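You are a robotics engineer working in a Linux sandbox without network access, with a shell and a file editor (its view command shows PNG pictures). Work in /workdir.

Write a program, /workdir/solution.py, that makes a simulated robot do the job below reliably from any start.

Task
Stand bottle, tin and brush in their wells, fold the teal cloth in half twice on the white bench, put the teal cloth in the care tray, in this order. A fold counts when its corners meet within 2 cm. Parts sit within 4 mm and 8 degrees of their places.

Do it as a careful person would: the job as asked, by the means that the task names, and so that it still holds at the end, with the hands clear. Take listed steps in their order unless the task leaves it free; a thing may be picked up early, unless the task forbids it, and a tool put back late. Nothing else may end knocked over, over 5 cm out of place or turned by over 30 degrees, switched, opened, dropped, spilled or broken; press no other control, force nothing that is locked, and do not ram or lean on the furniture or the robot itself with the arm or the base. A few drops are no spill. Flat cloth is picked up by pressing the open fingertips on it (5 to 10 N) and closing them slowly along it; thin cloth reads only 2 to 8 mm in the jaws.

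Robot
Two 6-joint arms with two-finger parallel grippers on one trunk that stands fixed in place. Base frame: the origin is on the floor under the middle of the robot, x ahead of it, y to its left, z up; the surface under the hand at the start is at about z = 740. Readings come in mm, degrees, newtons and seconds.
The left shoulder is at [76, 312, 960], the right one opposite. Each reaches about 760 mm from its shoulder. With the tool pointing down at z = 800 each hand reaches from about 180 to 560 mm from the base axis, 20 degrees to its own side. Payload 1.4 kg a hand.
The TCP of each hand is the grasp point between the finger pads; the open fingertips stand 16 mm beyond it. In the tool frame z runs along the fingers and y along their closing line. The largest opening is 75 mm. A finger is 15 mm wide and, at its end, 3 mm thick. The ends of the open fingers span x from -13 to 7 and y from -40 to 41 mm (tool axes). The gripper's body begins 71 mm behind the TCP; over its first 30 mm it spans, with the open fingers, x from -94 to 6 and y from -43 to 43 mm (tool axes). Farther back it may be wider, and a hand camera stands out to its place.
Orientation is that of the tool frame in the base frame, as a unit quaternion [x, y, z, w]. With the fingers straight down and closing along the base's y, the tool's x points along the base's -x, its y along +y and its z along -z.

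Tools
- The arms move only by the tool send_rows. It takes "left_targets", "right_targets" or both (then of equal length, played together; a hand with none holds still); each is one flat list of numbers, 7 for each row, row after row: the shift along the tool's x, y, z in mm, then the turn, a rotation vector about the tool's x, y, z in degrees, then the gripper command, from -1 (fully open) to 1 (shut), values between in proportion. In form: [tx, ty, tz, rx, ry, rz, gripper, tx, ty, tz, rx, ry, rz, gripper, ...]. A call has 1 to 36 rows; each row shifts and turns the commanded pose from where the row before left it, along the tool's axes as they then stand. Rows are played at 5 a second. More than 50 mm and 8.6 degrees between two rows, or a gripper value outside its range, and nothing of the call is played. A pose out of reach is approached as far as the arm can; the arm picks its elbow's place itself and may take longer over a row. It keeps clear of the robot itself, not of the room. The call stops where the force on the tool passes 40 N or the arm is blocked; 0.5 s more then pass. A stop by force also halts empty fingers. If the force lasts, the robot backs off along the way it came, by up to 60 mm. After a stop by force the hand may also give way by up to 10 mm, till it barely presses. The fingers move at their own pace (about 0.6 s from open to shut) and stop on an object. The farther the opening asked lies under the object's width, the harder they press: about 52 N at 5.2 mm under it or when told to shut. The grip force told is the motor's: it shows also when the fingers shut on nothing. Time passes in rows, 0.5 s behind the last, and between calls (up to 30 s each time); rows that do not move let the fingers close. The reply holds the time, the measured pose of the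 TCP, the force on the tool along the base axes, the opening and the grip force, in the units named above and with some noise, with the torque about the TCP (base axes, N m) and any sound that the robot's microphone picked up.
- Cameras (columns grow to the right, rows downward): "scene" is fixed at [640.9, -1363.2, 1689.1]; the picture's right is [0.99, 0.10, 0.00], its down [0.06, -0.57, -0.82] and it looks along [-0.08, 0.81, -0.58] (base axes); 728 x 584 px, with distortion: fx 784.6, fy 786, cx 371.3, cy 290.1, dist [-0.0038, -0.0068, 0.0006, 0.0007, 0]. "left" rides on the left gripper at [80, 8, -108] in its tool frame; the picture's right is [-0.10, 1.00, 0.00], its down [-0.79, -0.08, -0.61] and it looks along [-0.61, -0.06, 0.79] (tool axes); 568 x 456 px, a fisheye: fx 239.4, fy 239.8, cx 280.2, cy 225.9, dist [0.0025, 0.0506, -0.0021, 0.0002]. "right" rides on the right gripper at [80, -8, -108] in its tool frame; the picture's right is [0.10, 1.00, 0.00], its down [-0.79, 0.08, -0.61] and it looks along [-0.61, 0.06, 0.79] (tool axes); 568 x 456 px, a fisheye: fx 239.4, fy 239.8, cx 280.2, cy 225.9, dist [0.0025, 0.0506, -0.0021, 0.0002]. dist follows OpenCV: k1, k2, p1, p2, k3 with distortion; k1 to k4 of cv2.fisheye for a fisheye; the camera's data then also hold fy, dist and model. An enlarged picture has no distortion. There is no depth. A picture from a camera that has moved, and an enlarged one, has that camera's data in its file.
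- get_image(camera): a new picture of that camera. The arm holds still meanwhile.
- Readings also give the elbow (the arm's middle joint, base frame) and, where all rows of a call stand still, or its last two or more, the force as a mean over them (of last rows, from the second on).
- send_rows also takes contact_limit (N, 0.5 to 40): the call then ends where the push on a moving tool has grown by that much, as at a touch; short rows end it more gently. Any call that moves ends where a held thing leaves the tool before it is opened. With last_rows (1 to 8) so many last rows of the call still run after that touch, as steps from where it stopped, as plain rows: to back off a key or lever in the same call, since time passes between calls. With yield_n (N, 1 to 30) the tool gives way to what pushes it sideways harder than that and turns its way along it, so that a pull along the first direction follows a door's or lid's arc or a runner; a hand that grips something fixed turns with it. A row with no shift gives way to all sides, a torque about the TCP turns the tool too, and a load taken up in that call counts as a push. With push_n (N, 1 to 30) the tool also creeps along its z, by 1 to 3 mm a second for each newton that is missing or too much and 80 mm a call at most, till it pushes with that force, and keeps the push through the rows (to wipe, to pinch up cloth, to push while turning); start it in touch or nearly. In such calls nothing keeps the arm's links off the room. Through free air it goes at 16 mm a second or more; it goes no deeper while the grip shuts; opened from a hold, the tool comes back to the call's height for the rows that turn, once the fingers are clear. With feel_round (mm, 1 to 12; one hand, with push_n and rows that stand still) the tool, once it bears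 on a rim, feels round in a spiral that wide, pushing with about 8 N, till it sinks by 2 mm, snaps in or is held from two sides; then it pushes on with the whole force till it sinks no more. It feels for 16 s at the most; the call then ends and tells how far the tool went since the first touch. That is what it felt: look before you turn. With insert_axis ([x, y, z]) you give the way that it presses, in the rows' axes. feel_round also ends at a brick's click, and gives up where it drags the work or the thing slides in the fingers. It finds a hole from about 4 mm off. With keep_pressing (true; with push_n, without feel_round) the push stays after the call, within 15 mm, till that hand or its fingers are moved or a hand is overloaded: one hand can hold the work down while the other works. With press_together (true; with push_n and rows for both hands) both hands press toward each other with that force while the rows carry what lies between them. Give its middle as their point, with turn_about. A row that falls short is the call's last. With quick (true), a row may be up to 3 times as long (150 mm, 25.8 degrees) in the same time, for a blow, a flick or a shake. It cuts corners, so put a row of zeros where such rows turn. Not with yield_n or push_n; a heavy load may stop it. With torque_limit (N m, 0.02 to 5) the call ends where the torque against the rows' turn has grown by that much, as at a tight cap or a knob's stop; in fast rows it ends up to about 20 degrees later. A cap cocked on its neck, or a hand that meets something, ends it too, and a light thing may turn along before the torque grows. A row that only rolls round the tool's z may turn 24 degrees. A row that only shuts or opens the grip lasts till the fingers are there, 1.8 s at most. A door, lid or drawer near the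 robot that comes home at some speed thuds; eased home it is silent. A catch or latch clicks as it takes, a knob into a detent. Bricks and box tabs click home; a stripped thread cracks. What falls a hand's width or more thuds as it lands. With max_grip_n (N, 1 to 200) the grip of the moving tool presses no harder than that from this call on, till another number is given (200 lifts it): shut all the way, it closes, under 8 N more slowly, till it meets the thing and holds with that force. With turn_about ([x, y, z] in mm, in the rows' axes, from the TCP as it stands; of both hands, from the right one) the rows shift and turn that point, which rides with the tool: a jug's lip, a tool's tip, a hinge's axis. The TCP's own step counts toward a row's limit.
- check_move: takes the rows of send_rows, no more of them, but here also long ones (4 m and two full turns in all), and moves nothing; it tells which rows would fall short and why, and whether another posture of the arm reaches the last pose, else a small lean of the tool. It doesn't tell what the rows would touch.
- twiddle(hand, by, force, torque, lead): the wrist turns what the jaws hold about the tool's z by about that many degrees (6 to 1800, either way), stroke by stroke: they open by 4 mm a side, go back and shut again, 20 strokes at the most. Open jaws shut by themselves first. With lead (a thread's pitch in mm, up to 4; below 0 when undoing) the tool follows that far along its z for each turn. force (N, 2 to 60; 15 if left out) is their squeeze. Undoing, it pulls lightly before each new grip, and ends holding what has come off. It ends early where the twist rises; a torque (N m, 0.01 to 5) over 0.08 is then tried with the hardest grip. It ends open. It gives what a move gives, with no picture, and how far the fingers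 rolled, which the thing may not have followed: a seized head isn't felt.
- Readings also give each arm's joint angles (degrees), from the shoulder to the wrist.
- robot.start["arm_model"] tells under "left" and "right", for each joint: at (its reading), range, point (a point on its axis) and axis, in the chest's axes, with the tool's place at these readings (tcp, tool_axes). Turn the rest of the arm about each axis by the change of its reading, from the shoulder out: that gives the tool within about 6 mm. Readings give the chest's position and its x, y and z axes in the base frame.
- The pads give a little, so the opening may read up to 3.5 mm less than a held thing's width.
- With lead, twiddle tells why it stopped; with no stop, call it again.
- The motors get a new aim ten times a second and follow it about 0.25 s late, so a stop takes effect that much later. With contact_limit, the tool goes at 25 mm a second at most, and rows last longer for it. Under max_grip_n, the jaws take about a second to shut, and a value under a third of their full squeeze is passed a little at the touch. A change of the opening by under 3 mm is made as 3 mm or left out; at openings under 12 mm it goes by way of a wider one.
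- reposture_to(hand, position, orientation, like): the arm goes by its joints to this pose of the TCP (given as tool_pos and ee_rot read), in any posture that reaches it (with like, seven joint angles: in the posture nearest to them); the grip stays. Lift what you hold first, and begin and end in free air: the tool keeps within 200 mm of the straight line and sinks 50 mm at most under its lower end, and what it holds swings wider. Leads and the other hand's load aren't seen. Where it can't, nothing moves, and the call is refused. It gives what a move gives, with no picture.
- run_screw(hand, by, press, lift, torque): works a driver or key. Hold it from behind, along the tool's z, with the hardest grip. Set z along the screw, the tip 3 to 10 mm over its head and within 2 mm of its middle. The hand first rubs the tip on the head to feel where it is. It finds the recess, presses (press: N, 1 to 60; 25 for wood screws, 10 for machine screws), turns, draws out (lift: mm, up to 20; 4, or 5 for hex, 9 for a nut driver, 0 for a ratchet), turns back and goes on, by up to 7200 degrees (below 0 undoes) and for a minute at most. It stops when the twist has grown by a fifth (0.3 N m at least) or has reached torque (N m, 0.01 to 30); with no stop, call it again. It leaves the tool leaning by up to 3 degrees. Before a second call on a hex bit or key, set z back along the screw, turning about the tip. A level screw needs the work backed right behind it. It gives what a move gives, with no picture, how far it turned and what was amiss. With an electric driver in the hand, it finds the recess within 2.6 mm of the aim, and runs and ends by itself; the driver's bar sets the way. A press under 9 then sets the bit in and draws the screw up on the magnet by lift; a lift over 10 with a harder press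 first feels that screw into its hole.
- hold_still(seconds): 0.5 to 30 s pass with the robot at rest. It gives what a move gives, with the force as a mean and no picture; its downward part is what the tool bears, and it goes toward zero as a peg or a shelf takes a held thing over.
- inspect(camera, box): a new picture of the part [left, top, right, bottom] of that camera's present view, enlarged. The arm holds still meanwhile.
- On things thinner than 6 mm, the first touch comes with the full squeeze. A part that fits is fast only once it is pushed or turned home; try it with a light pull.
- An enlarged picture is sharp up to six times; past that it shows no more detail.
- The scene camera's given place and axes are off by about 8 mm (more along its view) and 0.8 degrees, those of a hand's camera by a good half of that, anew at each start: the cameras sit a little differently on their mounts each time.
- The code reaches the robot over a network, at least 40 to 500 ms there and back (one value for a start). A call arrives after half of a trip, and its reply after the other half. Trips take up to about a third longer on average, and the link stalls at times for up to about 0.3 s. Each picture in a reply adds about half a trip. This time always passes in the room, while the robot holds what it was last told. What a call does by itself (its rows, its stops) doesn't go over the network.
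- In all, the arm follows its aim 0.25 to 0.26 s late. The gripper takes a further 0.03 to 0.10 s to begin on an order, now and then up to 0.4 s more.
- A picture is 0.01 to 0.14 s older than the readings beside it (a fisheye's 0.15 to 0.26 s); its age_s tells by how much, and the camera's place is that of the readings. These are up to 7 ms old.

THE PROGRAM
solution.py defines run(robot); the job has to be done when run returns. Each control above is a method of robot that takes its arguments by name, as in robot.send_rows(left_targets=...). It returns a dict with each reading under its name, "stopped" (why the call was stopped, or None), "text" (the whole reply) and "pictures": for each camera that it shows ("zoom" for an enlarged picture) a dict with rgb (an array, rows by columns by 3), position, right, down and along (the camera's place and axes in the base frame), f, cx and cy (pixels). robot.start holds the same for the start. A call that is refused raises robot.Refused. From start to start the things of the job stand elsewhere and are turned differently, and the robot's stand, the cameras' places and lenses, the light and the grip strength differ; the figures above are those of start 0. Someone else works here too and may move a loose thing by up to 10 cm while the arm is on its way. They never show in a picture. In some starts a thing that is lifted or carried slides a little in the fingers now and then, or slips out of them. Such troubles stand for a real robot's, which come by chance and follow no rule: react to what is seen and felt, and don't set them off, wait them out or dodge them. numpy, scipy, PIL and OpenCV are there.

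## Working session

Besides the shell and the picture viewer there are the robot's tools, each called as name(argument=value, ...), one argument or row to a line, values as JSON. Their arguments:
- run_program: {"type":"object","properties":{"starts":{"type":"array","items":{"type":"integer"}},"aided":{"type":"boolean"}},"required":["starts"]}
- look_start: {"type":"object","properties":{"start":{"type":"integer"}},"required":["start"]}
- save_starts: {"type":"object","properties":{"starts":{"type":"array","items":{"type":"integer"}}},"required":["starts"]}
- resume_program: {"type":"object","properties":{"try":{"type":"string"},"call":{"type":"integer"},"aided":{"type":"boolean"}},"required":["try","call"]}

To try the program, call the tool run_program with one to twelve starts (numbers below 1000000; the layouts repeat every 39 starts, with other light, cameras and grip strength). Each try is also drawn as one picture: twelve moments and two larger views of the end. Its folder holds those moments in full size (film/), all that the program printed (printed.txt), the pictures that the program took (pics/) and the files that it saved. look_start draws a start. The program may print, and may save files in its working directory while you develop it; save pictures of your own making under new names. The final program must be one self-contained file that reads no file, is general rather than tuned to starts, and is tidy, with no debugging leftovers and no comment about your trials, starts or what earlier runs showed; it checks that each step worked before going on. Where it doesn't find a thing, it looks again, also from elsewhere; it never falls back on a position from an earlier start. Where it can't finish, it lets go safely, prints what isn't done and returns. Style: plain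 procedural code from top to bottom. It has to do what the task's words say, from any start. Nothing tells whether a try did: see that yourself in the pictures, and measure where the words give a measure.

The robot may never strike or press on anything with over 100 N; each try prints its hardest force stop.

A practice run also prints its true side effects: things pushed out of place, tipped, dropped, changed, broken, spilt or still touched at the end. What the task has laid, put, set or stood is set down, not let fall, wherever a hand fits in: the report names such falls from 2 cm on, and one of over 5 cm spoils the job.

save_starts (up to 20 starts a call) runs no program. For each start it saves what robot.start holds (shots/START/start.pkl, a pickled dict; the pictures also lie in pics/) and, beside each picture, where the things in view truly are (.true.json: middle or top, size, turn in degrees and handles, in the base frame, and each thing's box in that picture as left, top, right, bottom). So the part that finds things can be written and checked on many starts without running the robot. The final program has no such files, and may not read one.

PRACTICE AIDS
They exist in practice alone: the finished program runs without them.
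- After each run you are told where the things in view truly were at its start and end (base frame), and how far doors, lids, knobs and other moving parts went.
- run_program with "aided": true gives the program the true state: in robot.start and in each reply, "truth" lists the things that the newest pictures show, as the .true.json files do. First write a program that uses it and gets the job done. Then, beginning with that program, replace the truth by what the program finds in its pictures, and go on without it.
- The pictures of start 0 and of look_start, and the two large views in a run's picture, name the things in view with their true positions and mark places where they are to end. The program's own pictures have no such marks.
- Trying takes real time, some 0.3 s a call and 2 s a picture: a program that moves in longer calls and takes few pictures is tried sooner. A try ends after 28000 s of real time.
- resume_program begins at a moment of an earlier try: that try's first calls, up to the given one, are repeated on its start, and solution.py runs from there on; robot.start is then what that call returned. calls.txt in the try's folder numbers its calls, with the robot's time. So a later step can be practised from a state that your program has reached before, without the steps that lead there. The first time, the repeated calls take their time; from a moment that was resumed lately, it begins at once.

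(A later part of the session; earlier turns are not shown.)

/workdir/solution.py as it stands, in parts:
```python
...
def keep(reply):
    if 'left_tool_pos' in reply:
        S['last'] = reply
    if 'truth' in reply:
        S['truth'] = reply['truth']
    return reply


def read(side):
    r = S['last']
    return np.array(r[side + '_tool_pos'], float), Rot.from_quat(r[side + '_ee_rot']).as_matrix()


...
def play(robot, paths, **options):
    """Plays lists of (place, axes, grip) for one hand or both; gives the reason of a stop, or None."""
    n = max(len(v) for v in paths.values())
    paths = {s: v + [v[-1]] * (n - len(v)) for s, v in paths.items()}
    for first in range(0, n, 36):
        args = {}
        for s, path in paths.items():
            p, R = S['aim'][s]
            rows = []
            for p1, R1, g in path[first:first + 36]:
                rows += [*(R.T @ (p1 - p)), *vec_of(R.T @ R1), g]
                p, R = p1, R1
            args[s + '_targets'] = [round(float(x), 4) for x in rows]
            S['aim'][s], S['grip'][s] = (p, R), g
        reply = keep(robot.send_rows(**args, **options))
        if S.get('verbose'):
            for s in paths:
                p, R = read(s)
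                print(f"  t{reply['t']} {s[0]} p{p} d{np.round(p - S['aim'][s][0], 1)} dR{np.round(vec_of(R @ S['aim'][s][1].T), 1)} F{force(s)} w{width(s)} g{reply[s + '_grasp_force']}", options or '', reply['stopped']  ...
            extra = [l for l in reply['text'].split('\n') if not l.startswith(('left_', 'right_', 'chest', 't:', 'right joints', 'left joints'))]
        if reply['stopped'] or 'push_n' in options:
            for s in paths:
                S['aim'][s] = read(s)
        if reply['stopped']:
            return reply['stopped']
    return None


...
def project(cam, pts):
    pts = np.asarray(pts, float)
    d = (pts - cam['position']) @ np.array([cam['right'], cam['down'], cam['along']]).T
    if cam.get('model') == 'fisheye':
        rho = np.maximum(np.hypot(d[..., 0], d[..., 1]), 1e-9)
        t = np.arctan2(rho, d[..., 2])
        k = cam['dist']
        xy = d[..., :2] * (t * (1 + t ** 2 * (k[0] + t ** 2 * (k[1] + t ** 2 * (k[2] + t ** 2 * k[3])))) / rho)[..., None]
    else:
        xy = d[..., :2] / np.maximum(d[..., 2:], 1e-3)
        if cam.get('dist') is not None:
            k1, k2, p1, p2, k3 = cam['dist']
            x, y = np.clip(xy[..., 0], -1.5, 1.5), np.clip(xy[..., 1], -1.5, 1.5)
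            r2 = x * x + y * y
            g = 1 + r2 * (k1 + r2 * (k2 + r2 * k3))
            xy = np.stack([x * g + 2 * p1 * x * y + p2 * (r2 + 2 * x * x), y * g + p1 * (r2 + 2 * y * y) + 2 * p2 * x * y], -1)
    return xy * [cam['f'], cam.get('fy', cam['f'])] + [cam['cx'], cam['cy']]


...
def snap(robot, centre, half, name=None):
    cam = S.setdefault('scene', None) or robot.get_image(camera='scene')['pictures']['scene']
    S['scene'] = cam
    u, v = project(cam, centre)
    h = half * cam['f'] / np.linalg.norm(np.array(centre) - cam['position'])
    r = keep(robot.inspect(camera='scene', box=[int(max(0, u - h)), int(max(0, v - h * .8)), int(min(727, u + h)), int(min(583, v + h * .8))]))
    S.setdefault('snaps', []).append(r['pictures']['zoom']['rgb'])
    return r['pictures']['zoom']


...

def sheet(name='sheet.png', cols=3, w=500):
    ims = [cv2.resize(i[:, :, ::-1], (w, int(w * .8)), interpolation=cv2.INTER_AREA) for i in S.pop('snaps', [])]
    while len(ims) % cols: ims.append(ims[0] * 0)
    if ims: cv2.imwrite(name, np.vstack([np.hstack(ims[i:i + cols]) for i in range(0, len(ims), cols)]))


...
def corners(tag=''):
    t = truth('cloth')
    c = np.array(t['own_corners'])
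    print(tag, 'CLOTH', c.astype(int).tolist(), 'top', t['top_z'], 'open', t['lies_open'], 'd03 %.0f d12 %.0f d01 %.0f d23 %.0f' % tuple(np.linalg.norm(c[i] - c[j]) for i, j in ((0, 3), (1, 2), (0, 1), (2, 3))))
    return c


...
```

View /workdir/dev/last.png

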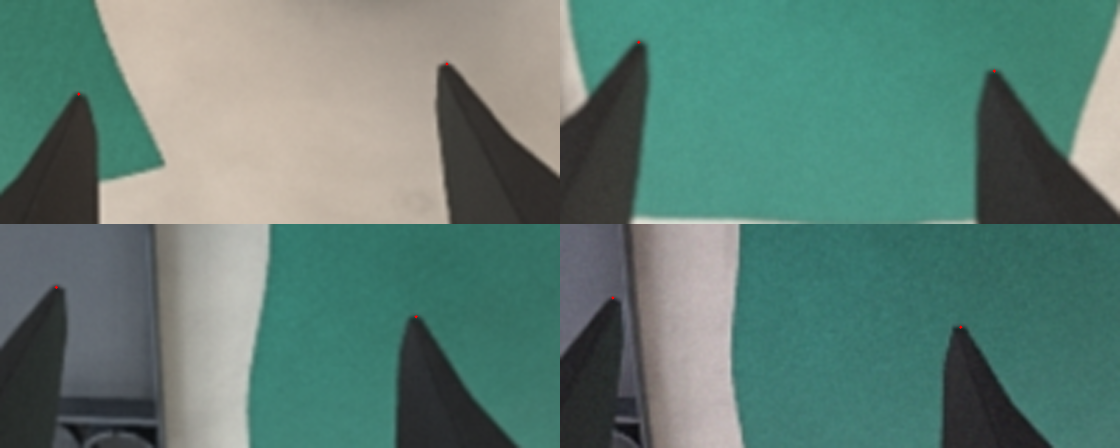

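```bash
cd /workdir; mkdir -p src; cat > src/a_kin.py <<'E'
"""Stows bottle, tin and brush in their wells, folds the cloth twice and lays it in the tray.

Lengths are in mm and angles in degrees. A pose is a pair (place, axes). Poses are planned where they
truly are; a model of each arm's errors, fitted from its camera's pictures, turns them into readings.
"""
import cv2
import numpy as np
from scipy.ndimage import gaussian_filter1d
from scipy.optimize import least_squares
from scipy.spatial import cKDTree
from scipy.spatial.transform import Rotation as Rot

SIDES = ('left', 'right')
SIGN = {'left': 1.0, 'right': -1.0}
UP = np.array([0.0, 0.0, 1.0])
BENCH = 740.0
S = {}


# ---------------------------------------------------------------- geometry and arms

def rotv(v):
    return cv2.Rodrigues(np.radians(np.asarray(v, float)))[0]


def vec_of(R):
    return Rot.from_matrix(R).as_rotvec(degrees=True)


def norm(v):
    return np.linalg.norm(v, axis=-1)


def unit(v):
    return np.asarray(v, float) / np.maximum(norm(v), 1e-9)[..., None]


def wrap(a, period=360.0):
    return (a + period / 2) % period - period / 2


def heading(v):
    return np.degrees(np.arctan2(v[1], v[0]))


def along(a):
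    return np.array([np.cos(np.radians(a)), np.sin(np.radians(a)), 0.0])


def at(p, z):
    return np.array([p[0], p[1], z], float)


def tool(yaw, pitch=0.0, roll=0.0):
    """Axes of a hand that points down with its back toward yaw, its tips swung that way by pitch and leftward by roll."""
    return rotv([0, 0, yaw]) @ rotv([roll, 0, 0]) @ rotv([0, -pitch, 0]) @ np.diag([-1.0, 1.0, -1.0])


def arm_base(side):
    return np.array([60.0, 300.0 * SIGN[side], 960.0])


def joints_for(side, p, R):
    """Joint angles that put the TCP at p with axes R, and their least distance from a limit."""
    z = R[:, 2]
    w = p - 166.4 * z - 44.0 * R[:, 0] - arm_base(side)
    psi = heading(w)
    out, across = along(psi), along(psi + 90)
    pitch = np.arctan2(z @ out, -z[2])
    swing = np.degrees(np.arcsin(np.clip(z @ across, -1, 1)))
    r = w @ out - 74.05 * np.sin(pitch) - 20.0
    h = w[2] + 74.05 * np.cos(pitch)
    c = (r * r + h * h - 264.0 ** 2 - 252.2 ** 2) / (2 * 264.0 * 252.2)
    bend = np.arccos(np.clip(c, -1, 1))
    lean = np.degrees(np.arctan2(r, h) - np.arctan2(252.2 * np.sin(bend), 264.0 + 252.2 * np.cos(bend)))
    elbow = np.degrees(bend) + 13.77
    wrist = 180 - np.degrees(pitch) - lean - elbow
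    x0 = -(out * np.cos(pitch) + UP * np.sin(pitch))
    spin = np.degrees(np.arctan2(-x0 @ R[:, 1], x0 @ R[:, 0]))
    s = SIGN[side]
    stretch = np.degrees(bend) - 12 - 100 * max(c - 1, 0)
    room = min(118 - lean, lean + 88, 175 - elbow, stretch, 88 - abs(wrist), 88 - abs(swing), 118 - abs(spin), 130 - abs(psi))
    return np.array([-s * psi, lean, elbow, wrist, 90 + s * swing, -s * spin]), room


def links(side, q):
    """Places of shoulder, elbow, wrist and the hand's pivot at these joint angles."""
    out = along(-SIGN[side] * q[0])
    a = np.radians([q[1], q[1] + q[2] - 13.77, q[1] + q[2] + q[3]])
    steps = np.array([264.0, 252.2, 74.05])[:, None] * (np.sin(a)[:, None] * out + np.cos(a)[:, None] * UP)
    return arm_base(side) + 20 * out + np.vstack([np.zeros(3), np.cumsum(steps, 0)])


def pose_for(side, q):
    s = SIGN[side]
    R = tool(-s * q[0], 180 - q[1] - q[2] - q[3]) @ rotv([-s * (q[4] - 90), 0, 0]) @ rotv([0, 0, -s * q[5]])
    return links(side, q)[3] + 166.4 * R[:, 2] + 44.0 * R[:, 0], R


# The errors of an arm: shift of its base (3), offsets of its joints (6), sag of its wrist (1),
# shift and turn of its camera on the mount (6). ERROR_SPREAD is what to expect of each.
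ERROR_SPREAD = np.array([15, 8, 5, 1, 0.8, 0.8, 3, 2, 2.5, 0.5, 4, 4, 4, 0.4, 0.4, 0.4])


def joint_errors(q, errors):
    d = errors[3:9].copy()
    d[3] += (0.4 + errors[9]) * np.sin(np.radians(q[1] + q[2] + q[3]))
    return d


def true_pose(side, pose, errors=None):
    """Where the hand is when it reads this pose."""
    errors = S['errors'][side] if errors is None else errors
    q = joints_for(side, *pose)[0]
    p0, R0 = pose_for(side, q)
    p1, R1 = pose_for(side, q + joint_errors(q, errors))
    return pose[0] + p1 - p0 + errors[:3], R1 @ R0.T @ pose[1]


def reading_for(side, pose):
    """What the hand reads when it is at this pose."""
    errors = S['errors'][side]
    p = pose[0] - errors[:3]
    q = joints_for(side, p, pose[1])[0]
    p0, R0 = pose_for(side, q)
    p1, R1 = pose_for(side, q - joint_errors(q, errors))
    return p + p1 - p0, R1 @ R0.T @ pose[1]


def room_at(side, pose):
    """How far the joints stay from their limits at this pose; below zero it is out of reach."""
    return min(joints_for(side, pose[0] - S['errors'][side][:3], pose[1])[1] + 3, joints_for(side, *reading_for(side, pose))[1])


def leaned(side, pose, room=4.0, most=60):
    """The pose with the fingertips swung away from the arm's base by no more than its reach asks."""
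    across = along(heading(pose[0] - arm_base(side)) + 90)
    for lean in range(0, most + 1, 2):
        R = rotv(-across * lean) @ pose[1]
        if room_at(side, (pose[0], R)) >= room:
            break
    return pose[0], R
E
cat > src/b_move.py <<'E'


# ---------------------------------------------------------------- moving

def note(reply):
    if 'left_tool_pos' in reply:
        S['last'] = reply
    return reply


def reading(side):
    r = S['last']
    return np.array(r[side + '_tool_pos'], float), Rot.from_quat(r[side + '_ee_rot']).as_matrix()


def where(side):
    return true_pose(side, reading(side))


def width(side):
    return S['last'][side + '_gripper_width']


def force(side):
    return np.array(S['last'][side + '_contact_force'], float)


def grip_for(opening):
    return float(np.clip(1 - opening / 37.5, -1, 1))


def begin(robot):
    S.clear()
    note(robot.start)
    S['errors'] = {s: np.zeros(16) for s in SIDES}
    S['sightings'] = {s: [] for s in SIDES}
    S['tips'] = {s: [] for s in SIDES}
    S['aim'] = {s: reading(s) for s in SIDES}
    S['grip'] = {s: grip_for(width(s)) if S['last'][s + '_grasp_force'] < 3 else 1.0 for s in SIDES}


def play(robot, paths, **options):
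    """Plays rows (reading's place, axes, grip) on one hand or both. Gives why they ended early, or None."""
    n = max(len(rows) for rows in paths.values())
    paths = {s: rows + rows[-1:] * (n - len(rows)) for s, rows in paths.items()}
    for first in range(0, n, 36):
        targets = {}
        for s, rows in paths.items():
            p, R = S['aim'][s]
            flat = []
            for p1, R1, g in rows[first:first + 36]:
                flat += [*(R.T @ (p1 - p)), *vec_of(R.T @ R1), g]
                p, R = p1, R1
            targets[s + '_targets'] = [round(float(x), 4) for x in flat]
            S['aim'][s], S['grip'][s] = (p, R), g
        why = note(robot.send_rows(**targets, **options))['stopped']
        log_play(paths, options)  #DEV
        if not why and 'push_n' not in options and any(norm(reading(s)[0] - S['aim'][s][0]) > 30 for s in paths):
            why = 'fell short'
        if why or 'push_n' in options:
            take_up(paths)
        if why:
            return why
    return None


def take_up(sides, share=1.0):
    """Draws what the hands are believed to be told toward what they read."""
    for s in sides:
        (p, R), (p1, R1) = S['aim'][s], reading(s)
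        S['aim'][s] = p + share * (p1 - p), R @ rotv(share * vec_of(R.T @ R1))


def row_count(a, b, step, turn):
    return max(norm(b[0] - a[0]) / step, norm(vec_of(a[1].T @ b[1])) / turn)


def straight(a, b, n):
    v = vec_of(a[1].T @ b[1])
    return [(a[0] + (b[0] - a[0]) * k / n, a[1] @ rotv(v * k / n)) for k in range(1, n + 1)]


def by_joints(side, a, b, step, turn):
    qa, qb = joints_for(side, *a)[0], joints_for(side, *b)[0]
    fine = [pose_for(side, qa + (qb - qa) * k / 30) for k in range(31)]
    n = max(1, int(np.ceil(30 * max(row_count(u, v, step, turn) for u, v in zip(fine, fine[1:])))))
    return [pose_for(side, qa + (qb - qa) * k / n) for k in range(1, n + 1)]


def move(robot, goals, step=25.0, turn=7.0, **options):
    """Takes the hands on straight lines through their poses, in step with each other."""
    goals = {s: [reading_for(s, pose) for pose in (g if isinstance(g, list) else [g])] for s, g in goals.items()}
    here = {s: S['aim'][s] for s in goals}
    paths = {s: [] for s in goals}
    for k in range(max(len(g) for g in goals.values())):
        there = {s: g[min(k, len(g) - 1)] for s, g in goals.items()}
        n = max(1, int(np.ceil(max(row_count(here[s], there[s], step, turn) for s in goals))))
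        for s in goals:
            paths[s] += [(*pose, S['grip'][s]) for pose in straight(here[s], there[s], n)]
        here = there
    return play(robot, paths, **options)


def travel(robot, goals, step=40.0, turn=8.0):
    """Takes the hands through free air by their joints, never much below the lower end of a leg."""
    paths = {}
    for s, g in goals.items():
        here, paths[s] = S['aim'][s], []
        for pose in g if isinstance(g, list) else [g]:
            there = reading_for(s, pose)
            floor = min(here[0][2], there[0][2])
            for p, R in by_joints(s, here, there, 0.9 * step, turn)[:-1]:
                for z in np.arange(floor, p[2], -5.0):
                    if joints_for(s, at(p, z), R)[1] > 0:
                        p = at(p, z)
                        break
                paths[s].append((p, R))
            paths[s].append(there)
            here = there
        rows, here = [], S['aim'][s]
        for pose in paths[s]:
            rows += straight(here, pose, max(1, int(np.ceil(row_count(here, pose, 49.0, 8.5)))))
            here = pose
        paths[s] = [(*pose, S['grip'][s]) for pose in rows]
    why = play(robot, paths)
    take_up(goals, 0.3)
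    return why


def nudge(robot, shifts, step=10.0, **options):
    """Shifts the hands by so much from what they were last told."""
    n = max(1, int(np.ceil(max(norm(d) for d in shifts.values()) / step)))
    paths = {s: [(S['aim'][s][0] + d * k / n, S['aim'][s][1], S['grip'][s]) for k in range(1, n + 1)] for s, d in shifts.items()}
    return play(robot, paths, **options)


def settle(robot, goals, within=0.8, tries=4):
    """Corrects the hands till they have truly got to their poses."""
    for _ in range(tries):
        paths = {}
        for s, pose in goals.items():
            (p, R), (p1, R1), (p0, R0) = reading_for(s, pose), reading(s), S['aim'][s]
            if norm(p - p1) > within or norm(vec_of(R @ R1.T)) > within:
                there = p0 + 0.9 * (p - p1), rotv(0.7 * vec_of(R @ R1.T)) @ R0
                n = max(1, int(np.ceil(row_count((p0, R0), there, 10.0, 4.0))))
                paths[s] = [(*x, S['grip'][s]) for x in straight((p0, R0), there, n)]
        if not paths or play(robot, paths):
            break


def set_grip(robot, sides, opening, rows=1, **options):
    g = grip_for(opening)
    paths = {s: [(*S['aim'][s], S['grip'][s] + (g - S['grip'][s]) * k / rows) for k in range(1, rows + 1)] for s in sides}
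    return play(robot, paths, **options)


def wait(robot, sides, rows=1, **options):
    return play(robot, {s: [(*S['aim'][s], S['grip'][s])] * rows for s in sides}, **options)
E
cat > src/c_see.py <<'E'


# ---------------------------------------------------------------- cameras and edges

def axes_of(cam):
    return np.array([cam['right'], cam['down'], cam['along']])


def placed(cam, position, axes):
    return {**cam, 'position': position, 'right': axes[0], 'down': axes[1], 'along': axes[2]}


def moved(cam, x):
    """The camera shifted by x[:3] and turned by x[3:6]."""
    return placed(cam, cam['position'] + x[:3], axes_of(cam) @ rotv(x[3:6]).T)


def project(cam, points):
    d = (np.asarray(points, float) - cam['position']) @ axes_of(cam).T
    if cam.get('model') == 'fisheye':
        rho = np.maximum(norm(d[..., :2]), 1e-9)
        t = np.arctan2(rho, d[..., 2])
        xy = d[..., :2] * (t * np.polyval([*cam['dist'][::-1], 1], t * t) / rho)[..., None]
    else:
        xy = d[..., :2] / np.maximum(d[..., 2:], 1.0)
        if cam.get('dist') is not None:
            k1, k2, p1, p2, k3 = cam['dist']
            x, y = np.clip(xy[..., 0], -1, 1), np.clip(xy[..., 1], -1, 1)
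            r2 = x * x + y * y
            g = r2 * (k1 + r2 * (k2 + r2 * k3))
            xy = xy + np.stack([x * g + 2 * p1 * x * y + p2 * (r2 + 2 * x * x), y * g + p1 * (r2 + 2 * y * y) + 2 * p2 * x * y], -1)
    return xy * [cam['f'], cam.get('fy', cam['f'])] + [cam['cx'], cam['cy']]


def rays(cam, uv):
    xy = (np.asarray(uv, float) - [cam['cx'], cam['cy']]) / [cam['f'], cam.get('fy', cam['f'])]
    if cam.get('model') == 'fisheye':
        rho = np.maximum(norm(xy), 1e-9)
        t = rho
        for _ in range(12):
            t = (t + rho / np.polyval([*cam['dist'][::-1], 1], t * t)) / 2
        d = np.concatenate([xy * (np.sin(t) / rho)[..., None], np.cos(t)[..., None]], -1)
    else:
        if cam.get('dist') is not None:
            xy = cv2.undistortPoints(xy.reshape(-1, 1, 2), np.eye(3), np.asarray(cam['dist'], float)).reshape(xy.shape)
        d = np.concatenate([xy, np.ones_like(xy[..., :1])], -1)
    return unit(d @ axes_of(cam))


def on_level(cam, uv, z):
    d = rays(cam, uv)
    return cam['position'] + d * ((z - cam['position'][2]) / np.minimum(d[..., 2:], -0.02))


def in_view(cam, uv, margin=4):
    h, w = cam['rgb'].shape[:2]
    ok = (uv[..., 0] > margin) & (uv[..., 0] < w - 1 - margin) & (uv[..., 1] > margin) & (uv[..., 1] < h - 1 - margin)
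    return ok & (norm(uv - [cam['cx'], cam['cy']]) < 272) if cam.get('model') == 'fisheye' else ok


def sample(image, uv):
    uv = np.asarray(uv, np.float32)
    flat = uv.ndim == 2
    uv = uv[:, None] if flat else uv
    out = cv2.remap(image, uv[..., 0].copy(), uv[..., 1].copy(), cv2.INTER_LINEAR)
    return out[:, 0] if flat else out


def level_grid(centre, half, res):
    """Points on the level of centre; columns run along x and rows along y."""
    gx, gy = np.meshgrid(np.arange(-half[0], half[0] + res / 2, res), np.arange(-half[1], half[1] + res / 2, res))
    return np.stack([gx, gy, 0 * gx], -1) + centre


def colours(cam, blur=0.8):
    """The picture with the white of the bench scaled to one."""
    key = 'colours%g' % blur
    if key not in cam:
        rgb = cv2.GaussianBlur(cam['rgb'].astype(np.float32), (0, 0), blur)
        some = rgb[::4, ::4].reshape(-1, 3)
        pale = some[some.min(1) > 0.68 * some.max(1)]
        pale = pale if len(pale) > 50 else some
        light = pale.sum(1)
        white = np.median(pale[(light >= np.percentile(light, 85)) & (light <= np.percentile(light, 98))], 0)
        cam[key] = rgb / np.maximum(white, 1).astype(np.float32)
    return cam[key]


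def tealness(c):
    r, g, b = c[..., 0], c[..., 1], c[..., 2]
    return np.minimum(g - r, 2 * (g - b) + 0.4 * g) / (g + 0.1)


def edge_search(cam, image, points, tangents, inward, reach, sigma=1.0):
    """Looks across a model's edges for the steepest rise of image inward. Gives pixels, their normals and the rises."""
    uv = project(cam, points)
    t = unit(project(cam, points + tangents) - uv)
    n = np.stack([-t[:, 1], t[:, 0]], -1)
    n *= np.where(np.sum((project(cam, points + inward) - uv) * n, 1) < 0, -1, 1)[:, None]
    steps = np.arange(-reach - 3, reach + 3.1, 0.5)
    rise = 2 * gaussian_filter1d(sample(image, uv[:, None] + steps[None, :, None] * n[:, None]), 2 * sigma, axis=1, order=1)
    k, i = np.argmax(rise[:, 6:-6], 1) + 6, np.arange(len(uv))
    a, b, c = rise[i, k - 1], rise[i, k], rise[i, k + 1]
    hits = uv + (steps[k] + 0.25 * np.clip((a - c) / np.minimum(a - 2 * b + c, -1e-9), -1, 1))[:, None] * n
    return hits, n, b * (in_view(cam, hits) & (b >= a) & (b >= c))


def rounded_box(hx, hy, r, step):
    """Points round a level rectangle with round corners, and their inward normals."""
    points, inward = [], []
    for k, (sx, sy) in enumerate([(1, 1), (-1, 1), (-1, -1), (1, -1)]):
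        centre = np.array([sx * (hx - r), sy * (hy - r), 0.0])
        for a in np.linspace(0, 90, max(2, int(1.6 * r / step)), endpoint=False):
            points.append(centre + r * along(90 * k + a))
            inward.append(-along(90 * k + a))
        for s in np.arange(0, 2 * ((hy if k % 2 else hx) - r), step):
            points.append(centre + r * along(90 * k + 90) + s * along(90 * k + 180))
            inward.append(-along(90 * k + 90))
    return np.array(points), np.array(inward)


def as_mounted(side, cam, pose, errors):
    """The hand's camera where it truly is, from where it is told to be with the hand reading pose."""
    p, R = true_pose(side, pose, errors)
    turn = R @ pose[1].T
    return placed(cam, p + turn @ (cam['position'] - pose[0]) + R @ errors[10:13], axes_of(cam) @ (rotv(R @ errors[13:16]) @ turn).T)


def picture(robot, name, box=None):
    """A new picture of a camera, or of a part of its view, with the camera where it truly is."""
    if box is None:
        told = note(robot.get_image(camera=name))['pictures'][name]
    else:
        told = note(robot.inspect(camera=name, box=box))['pictures']['zoom']
    told = {k: np.asarray(v, float) if k in ('position', 'right', 'down', 'along') else v for k, v in told.items()}
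    if name == 'scene':
        cam = moved(told, S.get('scene_error', np.zeros(6)))
    else:
        cam = as_mounted(name, told, reading(name), S['errors'][name])
        cam.update(side=name, reading=reading(name), hand=where(name), opening=width(name))
    cam['told'] = {k: v for k, v in told.items() if k != 'rgb'}
    if box is None:
        S[name + '_view'] = cam
    log_picture(name, cam)  #DEV
    return cam


def close_up(robot, name, points):
    """An enlarged picture that takes in these points."""
    cam = S[name + '_view']
    if name != 'scene':
        cam = as_mounted(name, cam['told'], cam['reading'], S['errors'][name])
        p, R = cam_hand = true_pose(name, S[name + '_view']['reading'])
        points = (np.asarray(points) - where(name)[0]) @ where(name)[1] @ R.T + p
    h, w = S[name + '_view']['rgb'].shape[:2]
    uv = project(cam, points)
    low = np.clip(uv.min(0) - 4, 0, [w - 41, h - 41])
    high = np.clip(uv.max(0) + 4, low + 40, [w - 1, h - 1])
    return picture(robot, name, [int(low[0]), int(low[1]), int(high[0]), int(high[1])])


def around(centre, half, height=0.0):
    return np.array([[sx * half, sy * half, z] for sx in (-1, 1) for sy in (-1, 1) for z in (0, height)]) + centre
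E
sed -i 's/        p, R = cam_hand = true_pose/        p, R = true_pose/' src/c_see.py
cat > src/d_survey.py <<'E'


# ---------------------------------------------------------------- the cloth and the tray in pictures

CLOTH_SIDE = 343.0
CLOTH_LEVEL = BENCH + 1.5
TRAY_HALF = (145.0, 111.0)
TRAY_FLOOR = BENCH + 4.0
# For each well: its middle along and across the tray, its rim's height over the bench, its outer half sizes and corner radius.
WELLS = {'bottle': (110.0, 81.5, 24.0, 25.0, 25.0, 25.0),
         'tin': (110.0, 23.5, 17.0, 29.0, 29.0, 29.0),
         'brush': (110.0, -58.0, 18.0, 19.4, 44.4, 2.5)}


def in_tray(tray, points):
    """Points given along, across and over the tray (x, y, yaw), in the base frame."""
    return np.asarray(points, float) @ rotv([0, 0, tray[2]]).T + at(tray, BENCH)


def tray_edges():
    """Points on the tray's top edge and on the wells' rims, their inward normals, and which belong to rims."""
    points, inward = rounded_box(*TRAY_HALF, 12.0, 5.0)
    parts = [(points + 23.0 * UP, inward, np.zeros(len(points), bool))]
    for x, y, z, hx, hy, r in WELLS.values():
        points, inward = rounded_box(hx, hy, r, 3.0)
        parts.append((points + [x, y, z], inward, np.ones(len(points), bool)))
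    return [np.concatenate(column) for column in zip(*parts)]


def tray_hits(cam, tray, reach, rims=True):
    """The tray's edges as found in a picture: model points, pixels and normals."""
    local, inward, rim = tray_edges()
    points, inward = in_tray(tray, local), inward @ rotv([0, 0, tray[2]]).T
    tangents = np.cross(inward, UP)
    light = colours(cam).mean(2)
    hits, n, rise = edge_search(cam, -light, points, tangents, inward, reach)
    ok = ~rim & (rise > 0.04) & (np.sum(unit(cam['position'] - points) * inward, 1) > 0.1)
    ok &= (sample(light, hits - 3 * n) > 0.5) & (sample(light, hits + 3 * n) < 0.7)
    if rims:
        rim_hits, rim_n, rise = edge_search(cam, light, points, tangents, inward, reach)
        hits[rim], n[rim] = rim_hits[rim], rim_n[rim]
        ok |= rim & (rise > 0.012) & (sample(light, rim_hits + 3 * rim_n) < 0.8)
    ok &= ~behind_hand(cam, hits)
    return local[ok], hits[ok], n[ok], rim[ok]


def spot_tray(cam):
    """The tray as the grey rectangle with bench all round it: x, y and yaw, or None."""
    res = 4.0
    grid = level_grid(np.array([520.0, 0.0, BENCH + 14]), (480, 760), res)
    c = sample(colours(cam), project(cam, grid))
    light, teal = c.mean(2), tealness(c) > 0.2
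    grey = (light > 0.08) & (light < 0.62) & (np.ptp(c, axis=2) < 0.45 * c.max(2)) & ~teal
    bench = (light > 0.62) | teal
    patch = level_grid(np.zeros(3), (220, 220), res)
    best = (0.0, None)
    for yaw in range(-90, 90, 5):
        d = np.max(np.abs(patch @ rotv([0, 0, yaw]))[..., :2] - TRAY_HALF, axis=2)
        inside, ring = (d < -4).astype(np.float32), ((d > 6) & (d < 34)).astype(np.float32)
        score = cv2.filter2D(grey.astype(np.float32), -1, inside / inside.sum(), borderType=cv2.BORDER_CONSTANT)
        score *= cv2.filter2D(bench.astype(np.float32), -1, ring / ring.sum(), borderType=cv2.BORDER_CONSTANT)
        k = np.unravel_index(np.argmax(score), score.shape)
        if score[k] > best[0]:
            best = score[k], np.array([*grid[k][:2], yaw])
    return best[1] if best[0] > 0.5 else None


def fit_tray(cam, tray, reaches):
    """The tray's place fitted to its edges, and how many points on the wells' rims agree with it."""
    start, agree = np.array(tray, float), 0
    for reach in reaches:
        local, hits, n, rim = tray_hits(cam, tray, reach, rims=reach < 6)
        if len(local) < 20:
            return tray, 0
        fit = least_squares(lambda x: np.r_[np.sum((project(cam, in_tray(x, local)) - hits) * n, 1), (x - start) / 20],
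                            tray, loss='cauchy', f_scale=max(0.7, reach / 5))
        tray, agree = fit.x, int(np.sum(rim & (np.abs(fit.fun[:-3]) < 1.5)))
    return tray, agree


def cloth_mask(cam):
    """The largest teal patch of a picture."""
    mask = cv2.morphologyEx((tealness(colours(cam)) > 0.22).astype(np.uint8), cv2.MORPH_OPEN, np.ones((3, 3)))
    count, labels, stats, _ = cv2.connectedComponentsWithStats(mask)
    return labels == 1 + np.argmax(stats[1:, cv2.CC_STAT_AREA]) if count > 1 else mask > 0


def cloth_rim(cam, step=2.0):
    """Evenly spaced points counterclockwise round the cloth as seen, and which of them lie against bare bench."""
    contours = cv2.findContours(cloth_mask(cam).astype(np.uint8), cv2.RETR_EXTERNAL, cv2.CHAIN_APPROX_NONE)[0]
    if not contours or max(len(c) for c in contours) < 60:
        return np.zeros((0, 3)), np.zeros(0, bool)
    uv = gaussian_filter1d(max(contours, key=len)[:, 0].astype(float), 1.2, axis=0, mode='wrap')
    points = on_level(cam, uv, CLOTH_LEVEL)
    if cv2.contourArea(points[:, :2].astype(np.float32), True) < 0:
        points = points[::-1]
    run = np.r_[0, np.cumsum(norm(np.diff(points, axis=0)))]
    marks = np.linspace(0, run[-1], int(np.clip(run[-1] / step, 20, 3000)), endpoint=False)
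    points = np.stack([np.interp(marks, run, points[:, i]) for i in range(3)], -1)
    hits, n, ok = cloth_hits(cam, points, rim_tangents(points), 3)
    return np.where(ok[:, None], on_level(cam, hits, CLOTH_LEVEL), points), ok


def rim_tangents(points):
    return unit(np.roll(points, -2, 0) - np.roll(points, 2, 0))


def cloth_hits(cam, points, tangents, reach):
    c = colours(cam)
    hits, n, rise = edge_search(cam, -c[..., 0], points, tangents, np.cross(UP, tangents), reach)
    inner, outer = sample(c, hits + 4 * n), sample(c, hits - 4 * n)
    return hits, n, (rise > 0.03) & (tealness(inner) > 0.2) & (tealness(outer) < 0.12) & (outer[:, 0] > 0.42)


def rim_corner(points, ok, toward):
    """The cloth's corner that stands out most in this direction, and whether both its edges are in plain view."""
    k = int(np.argmax(points @ toward))
    lines, seen = [], True
    for sense in (-1, 1):
        span = (k + sense * np.arange(2, 11)) % len(points)
        mid = points[span, :2].mean(0)
        normal = np.linalg.svd(points[span, :2] - mid)[2][1]
        lines.append([*normal, normal @ mid])
        seen &= bool(ok[span].mean() > 0.6)
    lines = np.array(lines)
    if abs(np.linalg.det(lines[:, :2])) > 0.5:
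        corner = at(np.linalg.solve(lines[:, :2], lines[:, 2]), CLOTH_LEVEL)
        if norm(corner - points[k]) < 6:
            return corner, seen
    return points[k], False


def rim_corners(points, ok):
    """The four corners (near left, near right, far right, far left) and which of them are in plain view."""
    yaw = wrap(cv2.minAreaRect(points[:, :2].astype(np.float32))[2], 90)
    found = [rim_corner(points, ok, along(yaw + a)) for a in (135, -135, -45, 45)]
    return np.array([f[0] for f in found]), np.array([f[1] for f in found])


def side_lengths(corners):
    return norm(corners - np.roll(corners, -1, 0))


def hides(side, pose, points):
    """How far the arm keeps off the scene camera's lines of sight to these points."""
    eye = S['scene_view']['position']
    joints = np.vstack([links(side, joints_for(side, *pose)[0]), pose[0]])
    body = np.concatenate([np.linspace(a, b, 6) for a, b in zip(joints, joints[1:])]) - eye
    return norm(np.cross(body[:, None], unit(points - eye)[None])).min() - 60


def park_pose(side, points):
    """A pose high over the near edge of the bench at which the arm hides the least of these points."""
    poses = [(at(arm_base(side) + r * along(-SIGN[side] * a), 1000.0), tool(-SIGN[side] * a))
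             for r in (190, 260) for a in ((0, -25, 25) if side == 'left' else (0, -25, -50, -75, 25))]
    return max(poses, key=lambda pose: min(hides(side, pose, points), 30) + 0.01 * (pose[0][0] - abs(pose[0][1] - arm_base(side)[1])))


def park(robot, sides, points):
    return travel(robot, {s: park_pose(s, points) for s in sides})


def bench_points():
    return level_grid(np.array([480.0, 30.0, BENCH]), (240, 480), 60).reshape(-1, 3)


def survey(robot):
    """Finds the tray and the open cloth, and rights the scene camera by their sizes. Gives whether it did."""
    cam = picture(robot, 'scene')
    tray = spot_tray(cam)
    rim, ok = cloth_rim(cam)
    if tray is None or len(rim) < 300:
        return False
    cloth_cam = close_up(robot, 'scene', np.r_[rim + [15, 15, 0], rim - [15, 15, 0]])
    tray_cam = close_up(robot, 'scene', around(at(tray, BENCH), 170, 24))
    corners, seen = rim_corners(*cloth_rim(cloth_cam))
    fits = [fit_tray(tray_cam, tray + [0, 0, turn], (24, 12, 8, 5, 3)) for turn in (0, 180)]
    tray, agree = max(fits, key=lambda f: f[1])
    if not seen.all() or np.abs(side_lengths(corners) - CLOTH_SIDE).max() > 25 or agree < 50:
        return False
    corner_pixels = project(cloth_cam, corners)
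    x = np.r_[S.get('scene_error', np.zeros(6)), tray]
    for reach in (5, 3):
        local, hits, n, _ = tray_hits(moved({**tray_cam, **tray_cam['told']}, x), x[6:], reach)

        def misfit(x):
            lengths = side_lengths(on_level(moved(cloth_cam['told'], x), corner_pixels, CLOTH_LEVEL))
            edges = np.sum((project(moved(tray_cam['told'], x), in_tray(x[6:], local)) - hits) * n, 1)
            return np.r_[(lengths - CLOTH_SIDE) / 1.2, edges / 2, x[:3] / 6, x[3:6] / 0.5]
        x = least_squares(misfit, x, loss='soft_l1', f_scale=1.0).x
    S['scene_error'], S['tray'] = x[:6], x[6:]
    S['scene_view'] = moved({**cam, **cam['told']}, x)
    rim, ok = cloth_rim(moved({**cloth_cam, **cloth_cam['told']}, x))
    S['corners'] = rim_corners(rim, ok)[0]
    ok &= cKDTree(S['corners']).query(rim)[0] > 7
    S['outline'] = rim[ok], rim_tangents(rim)[ok]
    return True


# ---------------------------------------------------------------- fitting the errors of the arms

FINGERTIPS = np.array([[5.5, -39.15, 16.0], [5.5, 40.35, 16.0]])


def finger_points(opening):
    """Corner points of each finger in the tool frame."""
    shape = np.array([[6, 0, 16], [6, 3.5, 16], [-9, 0, 16], [-9, 3.5, 16], [7, 0, 0], [7, 9, 0], [-20, 0, -2], [-20, 9, -2],
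                      [7, 0, -58], [7, 27, -52], [-62, 0, -58], [-62, 27, -52]], float)
    return [(shape + [0, opening / 2, 0]) * [1, sense, 1] for sense in (-1, 1)]


def hand_mask(cam):
    """The part of a hand's picture that the hand itself may cover."""
    if 'hand_mask' not in cam:
        mask = np.zeros(cam['rgb'].shape[:2], np.uint8)
        p, R = cam['hand']
        body = np.array([[x, y, z] for x in (-94, 7) for y in (-46, 46) for z in (-58, -100)], float)
        for part in (*finger_points(cam['opening']), body):
            edges = (part[:, None, None] + (part[None, :, None] - part[:, None, None]) * np.linspace(0, 1, 6)[:, None]).reshape(-1, 3)
            edges = edges[(edges @ R.T + p - cam['position']) @ cam['along'] > 10]
            cv2.fillConvexPoly(mask, cv2.convexHull(np.round(project(cam, edges @ R.T + p)).astype(np.int32)), 1)
        size = 2 * int(cam['f'] / 100) + 1
        cam['hand_mask'] = cv2.dilate(mask, np.ones((size, size)))
    return cam['hand_mask']


def behind_hand(cam, uv):
    return sample(hand_mask(cam), uv) > 0 if 'hand' in cam else np.zeros(len(uv), bool)


def spot_fingertip(cam, guess):
    """The pixel of the point of a dark finger that stands up into the picture near guess, or None."""
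    uv = np.stack(np.meshgrid(np.arange(-30, 30, 0.25), np.arange(-34, 34, 0.25)), -1) + guess
    light = cv2.GaussianBlur(cam['rgb'].max(2).astype(np.float32), (0, 0), 0.6)
    patch = cv2.remap(light, uv[..., 0].astype(np.float32), uv[..., 1].astype(np.float32), cv2.INTER_CUBIC)
    dark, bright = np.percentile(patch[-30:], 8), np.median(patch[:100])
    labels = cv2.connectedComponents((patch < (dark + bright) / 2).astype(np.uint8))[1]
    if bright < 2.2 * dark or not labels[-1].any():
        return None
    finger = labels == np.bincount(labels[-1][labels[-1] > 0]).argmax()
    top = np.nonzero(finger.any(1))[0][0]
    if not (8 < top < 225 and 18 < finger[top + 12].sum() < 34 and 42 < finger[top + 40].sum() < 60):
        return None
    return np.array([uv[top + 6][finger[top + 6], 0].mean(), uv[top, 0, 1]])


def sight(cam, rough):
    """The camera's pose from the cloth's outline and the tray in its picture, with its weight; None where they don't show."""
    points, tangents = S['outline']
    spread = np.array([25, 25, 15, 4, 4, 4.0])
    x = np.zeros(6)
    if rough:
        rim, ok = cloth_rim(cam, 8.0)
        if ok.sum() < 30:
            return None
        uv, tree = project(cam, rim[ok]), cKDTree(points)
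        for scale in (25, 8, 3):
            x = least_squares(lambda x: np.r_[tree.query(on_level(moved(cam, x), uv, CLOTH_LEVEL))[0], x / spread],
                              x, loss='cauchy', f_scale=scale, x_scale=spread, diff_step=None, max_nfev=40).x
    for reach in (8, 4, 2):
        now = moved(cam, x)
        hits, n, ok = cloth_hits(now, points[::2], tangents[::2], reach)
        model, hits, n = points[::2][ok], hits[ok], n[ok]
        if reach < 8:
            now['hand_mask'] = hand_mask(cam)
            local, more, more_n, _ = tray_hits(now, S['tray'], reach, rims=False)
            model, hits, n = np.r_[model, in_tray(S['tray'], local)], np.r_[hits, more], np.r_[n, more_n]
        if len(model) < 70:
            return None
        fit = least_squares(lambda x: np.r_[np.sum((project(moved(cam, x), model) - hits) * n, 1), x / spread],
                            x, loss='cauchy', f_scale=max(0.5, reach / 5))
        x = fit.x
    if np.median(np.abs(fit.fun[:-6])) > 0.45:
        return None
    doubt = np.linalg.inv(fit.jac.T @ fit.jac) * 1.5 + np.diag([0.9, 0.9, 0.9, 0.17, 0.17, 0.17]) ** 2
    seen = moved(cam, x)
    return seen['position'], axes_of(seen), np.linalg.inv(np.linalg.cholesky(doubt))


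def learn(cam):
    """Adds what a hand's picture tells of that arm's errors and fits them anew. Gives the picture with the camera righted."""
    side = cam['side']
    if cam['opening'] > 74:
        p, R = cam['reading']
        for tip in FINGERTIPS:
            uv = spot_fingertip(cam, project(cam['told'], p + R @ tip))
            if uv is not None:
                S['tips'][side].append((tip, rays(cam['told'], uv) @ axes_of(cam['told']).T))
    seen = sight(cam, len(S['sightings'][side]) < 3) if 'outline' in S else None
    if seen:
        S['sightings'][side].append((cam['told'], cam['reading'], *seen))

    def misfit(errors):
        out = [errors / ERROR_SPREAD]
        for told, pose, position, axes, weight in S['sightings'][side]:
            model = as_mounted(side, told, pose, errors)
            out.append(weight @ np.r_[position - model['position'], vec_of(axes.T @ axes_of(model))])
        mounted = as_mounted(side, cam['told'], cam['reading'], errors)
        p, R = true_pose(side, cam['reading'], errors)
        out += [(unit(axes_of(mounted) @ (p + R @ tip - mounted['position'])) - ray)[:2] / 0.004 for tip, ray in S['tips'][side][:12]]
        return np.concatenate(out)
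    S['errors'][side] = least_squares(misfit, S['errors'][side], loss='soft_l1', f_scale=2.0, x_scale=ERROR_SPREAD, max_nfev=12).x
    righted = as_mounted(side, {**cam, **cam['told']}, cam['reading'], S['errors'][side])
    righted.pop('hand_mask', None)
    righted['hand'] = true_pose(side, cam['reading'])
    log_learn(cam, righted, seen)  #DEV
    return righted


def calibrate(robot, side):
    """Looks at the cloth from several postures of one arm. Gives whether enough of them told where the hand is."""
    middle, s = S['corners'].mean(0), SIGN[side]
    far = at(S['tray'], 0) + [40, 40, 0] if side == 'right' else middle + [20, 230, 0]
    views = [(middle + [-110, 110 * s, 0], -25 * s, 0), (middle + [-70, -20 * s, 0], -10 * s, 30),
             (middle + [-130, 170 * s, 0], -95 * s, 0), (far, -50 * s, 15), (middle + [-120, 30 * s, 0], 45 * s, 0)]
    for place, yaw, pitch in views:
        travel(robot, {side: leaned(side, (at(place, BENCH + 175), tool(yaw, pitch)), 8)})
        wait(robot, [side])
        learn(picture(robot, side))
    return len(S['sightings'][side]) >= 3
E
cat > src/y_dev.py <<'E'


# ---- dev helpers
import time, pickle
DEV = {'log': open('log.txt', 'w'), 'pics': [], 'snaps': [], 't0': time.time()}
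np.set_printoptions(suppress=True, precision=1, linewidth=200)


def log(*a):
    print(*a, file=DEV['log'], flush=True)


def say(*a):
    print(*a); log(*a)


def note(reply):
    if 'left_tool_pos' in reply:
        S['last'] = reply
    if 'truth' in reply:
        DEV['truth'] = reply['truth']
    DEV['calls'] = DEV.get('calls', -1) + 1
    return reply


def log_play(paths, options):
    r = S['last']
    for s in paths:
        p, R = reading(s)
        log(f"  #{DEV['calls']} t{r['t']} {s[0]} n{len(paths[s])} p{where(s)[0]} d{p - S['aim'][s][0]} dR{vec_of(R @ S['aim'][s][1].T)} F{force(s)} w{width(s)} g{r[s + '_grasp_force']}", options or '', r['stopped'] or '')
    extra = [l for l in r['text'].split('\n') if not l.startswith(('left_', 'right_', 'chest', 't:', 'right joints', 'left joints', 'stopped'))]
    if extra: log('     TEXT', extra)


def log_picture(name, cam):
    DEV['pics'].append((DEV['calls'], name, {k: v for k, v in cam.items() if k != 'rgb'}, {t['name'] + ('_top' if 'top' in t else ''): t for t in DEV.get('truth', [])}))
    log(f"  #{DEV['calls']} picture {name}", 'zoom' if 'model' not in cam else '')


def log_learn(cam, righted, seen):
    side = cam['side']
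    if seen:
        log('  learn', side, 'before', seen[0] - cam['position'], vec_of(seen[1].T @ axes_of(cam)), 'after', seen[0] - righted['position'], vec_of(seen[1].T @ axes_of(righted)), 'tips', len(S['tips'][side]), S['errors'][side])
    else:
        log('  learn', side, 'nothing')


def truth(name, key='centre'):
    for t in DEV.get('truth', []):
        if name in t['name'] and key in t:
            return t


def snap(robot, centre, half):
    DEV['snaps'].append(close_up(robot, 'scene', around(np.array(centre, float), half))['rgb'])


def hand_snap(robot, side):
    DEV['snaps'].append(picture(robot, side)['rgb'])


def tip_snap(robot, side):
    DEV['snaps'].append(picture(robot, side, [184, 130, 384, 290])['rgb'])


def sheet(cols=5, w=340, name='sheet.png'):
    ims = []
    for i in DEV['snaps']:
        k = min(w / i.shape[1], w * .8 / i.shape[0]); im = np.zeros((int(w * .8), w, 3), np.uint8)
        j = cv2.resize(i[:, :, ::-1], (int(i.shape[1] * k), int(i.shape[0] * k)), interpolation=cv2.INTER_AREA)
        im[:j.shape[0], :j.shape[1]] = j[:im.shape[0], :im.shape[1]]; cv2.putText(im, str(len(ims)), (4, 18), 0, .6, (0, 0, 255), 2); ims.append(im)
    while len(ims) % cols: ims.append(ims[0] * 0)
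    if ims: cv2.imwrite(name, np.vstack([np.hstack(ims[i:i + cols]) for i in range(0, len(ims), cols)]))


def true_corners(tag='', out=None):
    t = truth('cloth')
    if not t: return None
    c = np.array(t['own_corners'])
    (out or log)(tag, 'CLOTH', c.astype(int).tolist(), 'top', t['top_z'], 'open', t['lies_open'], 'd03 %.0f d12 %.0f d01 %.0f d23 %.0f d02 %.0f d13 %.0f' % tuple(norm(c[i] - c[j]) for i, j in ((0, 3), (1, 2), (0, 1), (2, 3), (0, 2), (1, 3))))
    return c


def plain_state():
    return {k: v for k, v in S.items() if k != 'last'}


def finish_dev():
    sheet()
    pickle.dump({'pics': DEV['pics'], 'S': plain_state()}, open('dev.pkl', 'wb'))
    log('real time', time.time() - DEV['t0'])
E
cat > dev/mk.sh <<'E'
#!/bin/bash
# dev build: parts + dev helpers + given main
cd /workdir; cat src/[a-x]_*.py src/y_dev.py "$@" > solution.py; python3 -m py_compile solution.py && wc -l solution.py
E
chmod +x dev/mk.sh
cat > dev/lib.py <<'E'
import glob,os,json
_cwd=os.getcwd(); os.makedirs('/tmp/w',exist_ok=True); _src=''.join(open(f).read() for f in sorted(glob.glob('/workdir/src/[a-y]_*.py'))); os.chdir('/tmp/w'); open('/tmp/w/all.py','w').write(_src); exec(compile(_src,'/tmp/w/all.py','exec')); os.chdir(_cwd)
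np.set_printoptions(suppress=True,precision=1,linewidth=200)
def load_run(d):
    D=pickle.load(open(d+'/dev.pkl','rb')); files=sorted(f for f in glob.glob(d+'/pics/*.png') if not os.path.basename(f).startswith('000'))
    out=[]
    for (n,name,cam,tr),f in zip(D['pics'],files):
        cam=dict(cam); cam['rgb']=cv2.imread(f)[:,:,::-1].copy(); cam['n']=n; cam['name']=name; cam['truth']=tr; cam['file']=f; out.append(cam)
    return out,D['S']
def show(ims,cols=3,w=500,name='/workdir/dev/last.png'):
    DEV['snaps']=ims; sheet(cols,w,name)
def dots(im,uv,col=(255,0,0),r=1.0):
    for u,v in np.asarray(uv).reshape(-1,2):
        if abs(u)<1e4 and abs(v)<1e4: cv2.circle(im,(int(u*16),int(v*16)),int(r*16),col,-1,16,4)
    return im
E
cat > dev/t1.py <<'E'
exec(open('/workdir/dev/lib.py').read())
for i in range(39):
    s=pickle.load(open(f'shots/{i}/start.pkl','rb')); cam=s['pictures']['scene']
    T={t['name']:t for t in json.load(open(f'shots/{i}/pics/000_scene.true.json'))['things']}
    t0=time.time();tr=spot_tray(cam); rim,ok=cloth_rim(cam); c,seen=rim_corners(rim,ok)
    S['scene_view']=cam
    print(i,None if tr is None else tr-[*T['care tray']['centre'][:2],0],seen*1,norm(c-T['teal cloth']['own_corners']),[(park_pose(s,bench_points())[0][:2].astype(int).tolist(),int(hides(s,park_pose(s,bench_points()),bench_points()))) for s in SIDES])
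E
python3 dev/t1.py
```

```text
0 [-3.  1.  0.] [1 1 1 1] [9.2 7.3 7.6 7.1] [([320, 300], 78), ([250, -300], 31)]
1 [3. 5. 0.] [1 0 1 1] [10.5  8.8  5.   8.7] [([320, 300], 53), ([182, -445], 71)]
2 [ -5. -13.   0.] [1 1 1 1] [20.5 16.2 14.2 19.1] [([250, 300], 37), ([250, -300], 36)]
3 [-1. 17.  0.] [1 1 1 1] [16.5 16.3 10.6 11.8] [([232, 380], 41), ([295, -409], 40)]
4 [  5. -11.   0.] [1 1 1 1] [26.  13.2 13.3 19.7] [([320, 300], 50), ([232, -380], 42)]
5 [-3.  7.  0.] [1 1 1 1] [21.7 11.  12.6 23.5] [([295, 409], 77), ([182, -445], 69)]
6 [19.  1.  0.] [0 1 1 1] [73.7 16.7 18.4 23.2] [([320, 300], 54), ([182, -445], 54)]
7 [-15.  15.   0.] [1 0 1 1] [32.6 31.2 18.  26.1] [([320, 300], 54), ([250, -300], 72)]
8 [-3. -1.  0.] [1 1 1 1] [0.8 2.1 5.5 5.3] [([320, 300], 44), ([250, -300], 34)]
9 [ 15. -21.   0.] [1 1 1 1] [44.8 33.  28.2 37.9] [([320, 300], 73), ([250, -300], 52)]
10 [  7. -25.   0.] [1 1 1 1] [30.5 23.5 23.1 28.5] [([250, 300], 48), ([250, -300], 42)]
11 [-23.  -7.   0.] [1 1 1 1] [25.6 24.6 26.3 27.6] [([320, 300], 44), ([250, -300], 64)]
12 [ 1. 11.  0.] [0 1 1 1] [20.5 10.5  9.2  8. ] [([232, 380], 46), ([232, -380], 44)]
13 [-15.   5.   0.] [0 0 1 1] [128.   18.3  16.8  18.8] [([295, 409], 54), ([182, -445], 50)]
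14 [ 5. -9.  0.] [0 1 1 1] [50.6  7.9  4.8  4.9] [([232, 380], 33), ([182, -445], 68)]
15 [1. 1. 0.] [0 1 1 1] [ 1.7  4.2 10.6 11.1] [([250, 300], 40), ([232, -219], 29)]
16 [  1. -23.   0.] [0 1 1 1] [112.8  25.4  21.2  28.2] [([250, 300], 29), ([232, -380], 38)]
17 [17. 13.  0.] [0 1 1 1] [50.4 20.6 23.1 28.5] [([250, 300], 30), ([182, -445], 72)]
18 [-7.  9.  0.] [0 1 1 1] [23.8 18.1 12.8 17.8] [([320, 300], 30), ([250, -300], 36)]
19 [ 17. -19.   0.] [0 1 1 1] [79.4 28.5 23.5 29.3] [([295, 409], 66), ([232, -380], 41)]
20 [13. 19.  0.] [0 1 1 1] [20.8 24.1 23.6 26.5] [([295, 409], 58), ([232, -380], 31)]
21 [-7. 21.  0.] [1 0 1 1] [37.5 27.7 24.3 36.8] [([320, 300], 81), ([182, -445], 70)]
22 [-11. -23.   0.] [0 1 1 1] [133.4  23.4  22.7  23.4] [([295, 409], 49), ([109, -483], 10)]
23 [5. 1. 5.] [1 0 1 1] [11.1  9.6 13.1 14.3] [([295, 409], -50), ([182, -445], 41)]
24 [ 17. -17.   0.] [1 1 1 1] [38.3 29.6 23.1 28.8] [([320, 300], 66), ([250, -300], 62)]
25 [ 1. -3.  0.] [0 0 1 1] [62.6  2.7  6.2  5. ] [([250, 300], 46), ([250, -300], 44)]
26 [-21.  -5.   0.] [1 1 1 1] [29.1 24.2 23.6 28.6] [([320, 300], 40), ([232, -380], 35)]
27 [17. -7.  0.] [0 1 1 1] [15.6 15.3 11.7 10.7] [([295, 409], 60), ([232, -380], 44)]
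28 [27.  7.  0.] [1 1 1 1] [34.1 29.2 31.2 37.4] [([320, 300], 58), ([109, -483], -45)]
29 [ 3. -9.  0.] [0 1 1 1] [14.9  8.2  3.7  5.3] [([250, 300], 37), ([232, -380], 41)]
30 [  3. -13.   0.] [1 1 1 1] [14.8 14.2 15.5 17.1] [([250, 300], 61), ([250, -300], 53)]
31 [ 13. -29.   0.] [1 1 1 1] [42.4 33.1 33.8 42.8] [([295, 409], 43), ([232, -380], 41)]
32 [ 1. -9.  0.] [1 1 1 1] [5.2 5.2 6.  6.9] [([250, 300], 56), ([250, -300], 54)]
33 [5. 5. 0.] [1 1 1 1] [20.7 12.5  9.6 18.1] [([295, 409], 78), ([182, -445], 41)]
34 [-23.  17.   0.] [1 1 1 1] [56.1 38.2 23.3 41.4] [([320, 300], 44), ([250, -300], 66)]
35 [ 7. -3.  0.] [0 1 1 1] [41.4  4.3  3.2  6.7] [([295, 409], 59), ([232, -380], 43)]
36 [-15.  11.   0.] [1 1 1 1] [31.3 25.4 19.6 24.1] [([250, 300], 37), ([250, -300], 34)]
37 [15. 13.  0.] [1 1 1 1] [23.5 19.5 17.2 23.6] [([320, 300], 61), ([250, -300], 78)]
38 [-1. -7.  0.] [0 1 1 1] [2.  4.6 4.  1.1] [([250, 300], 50), ([250, -300], 34)]
```

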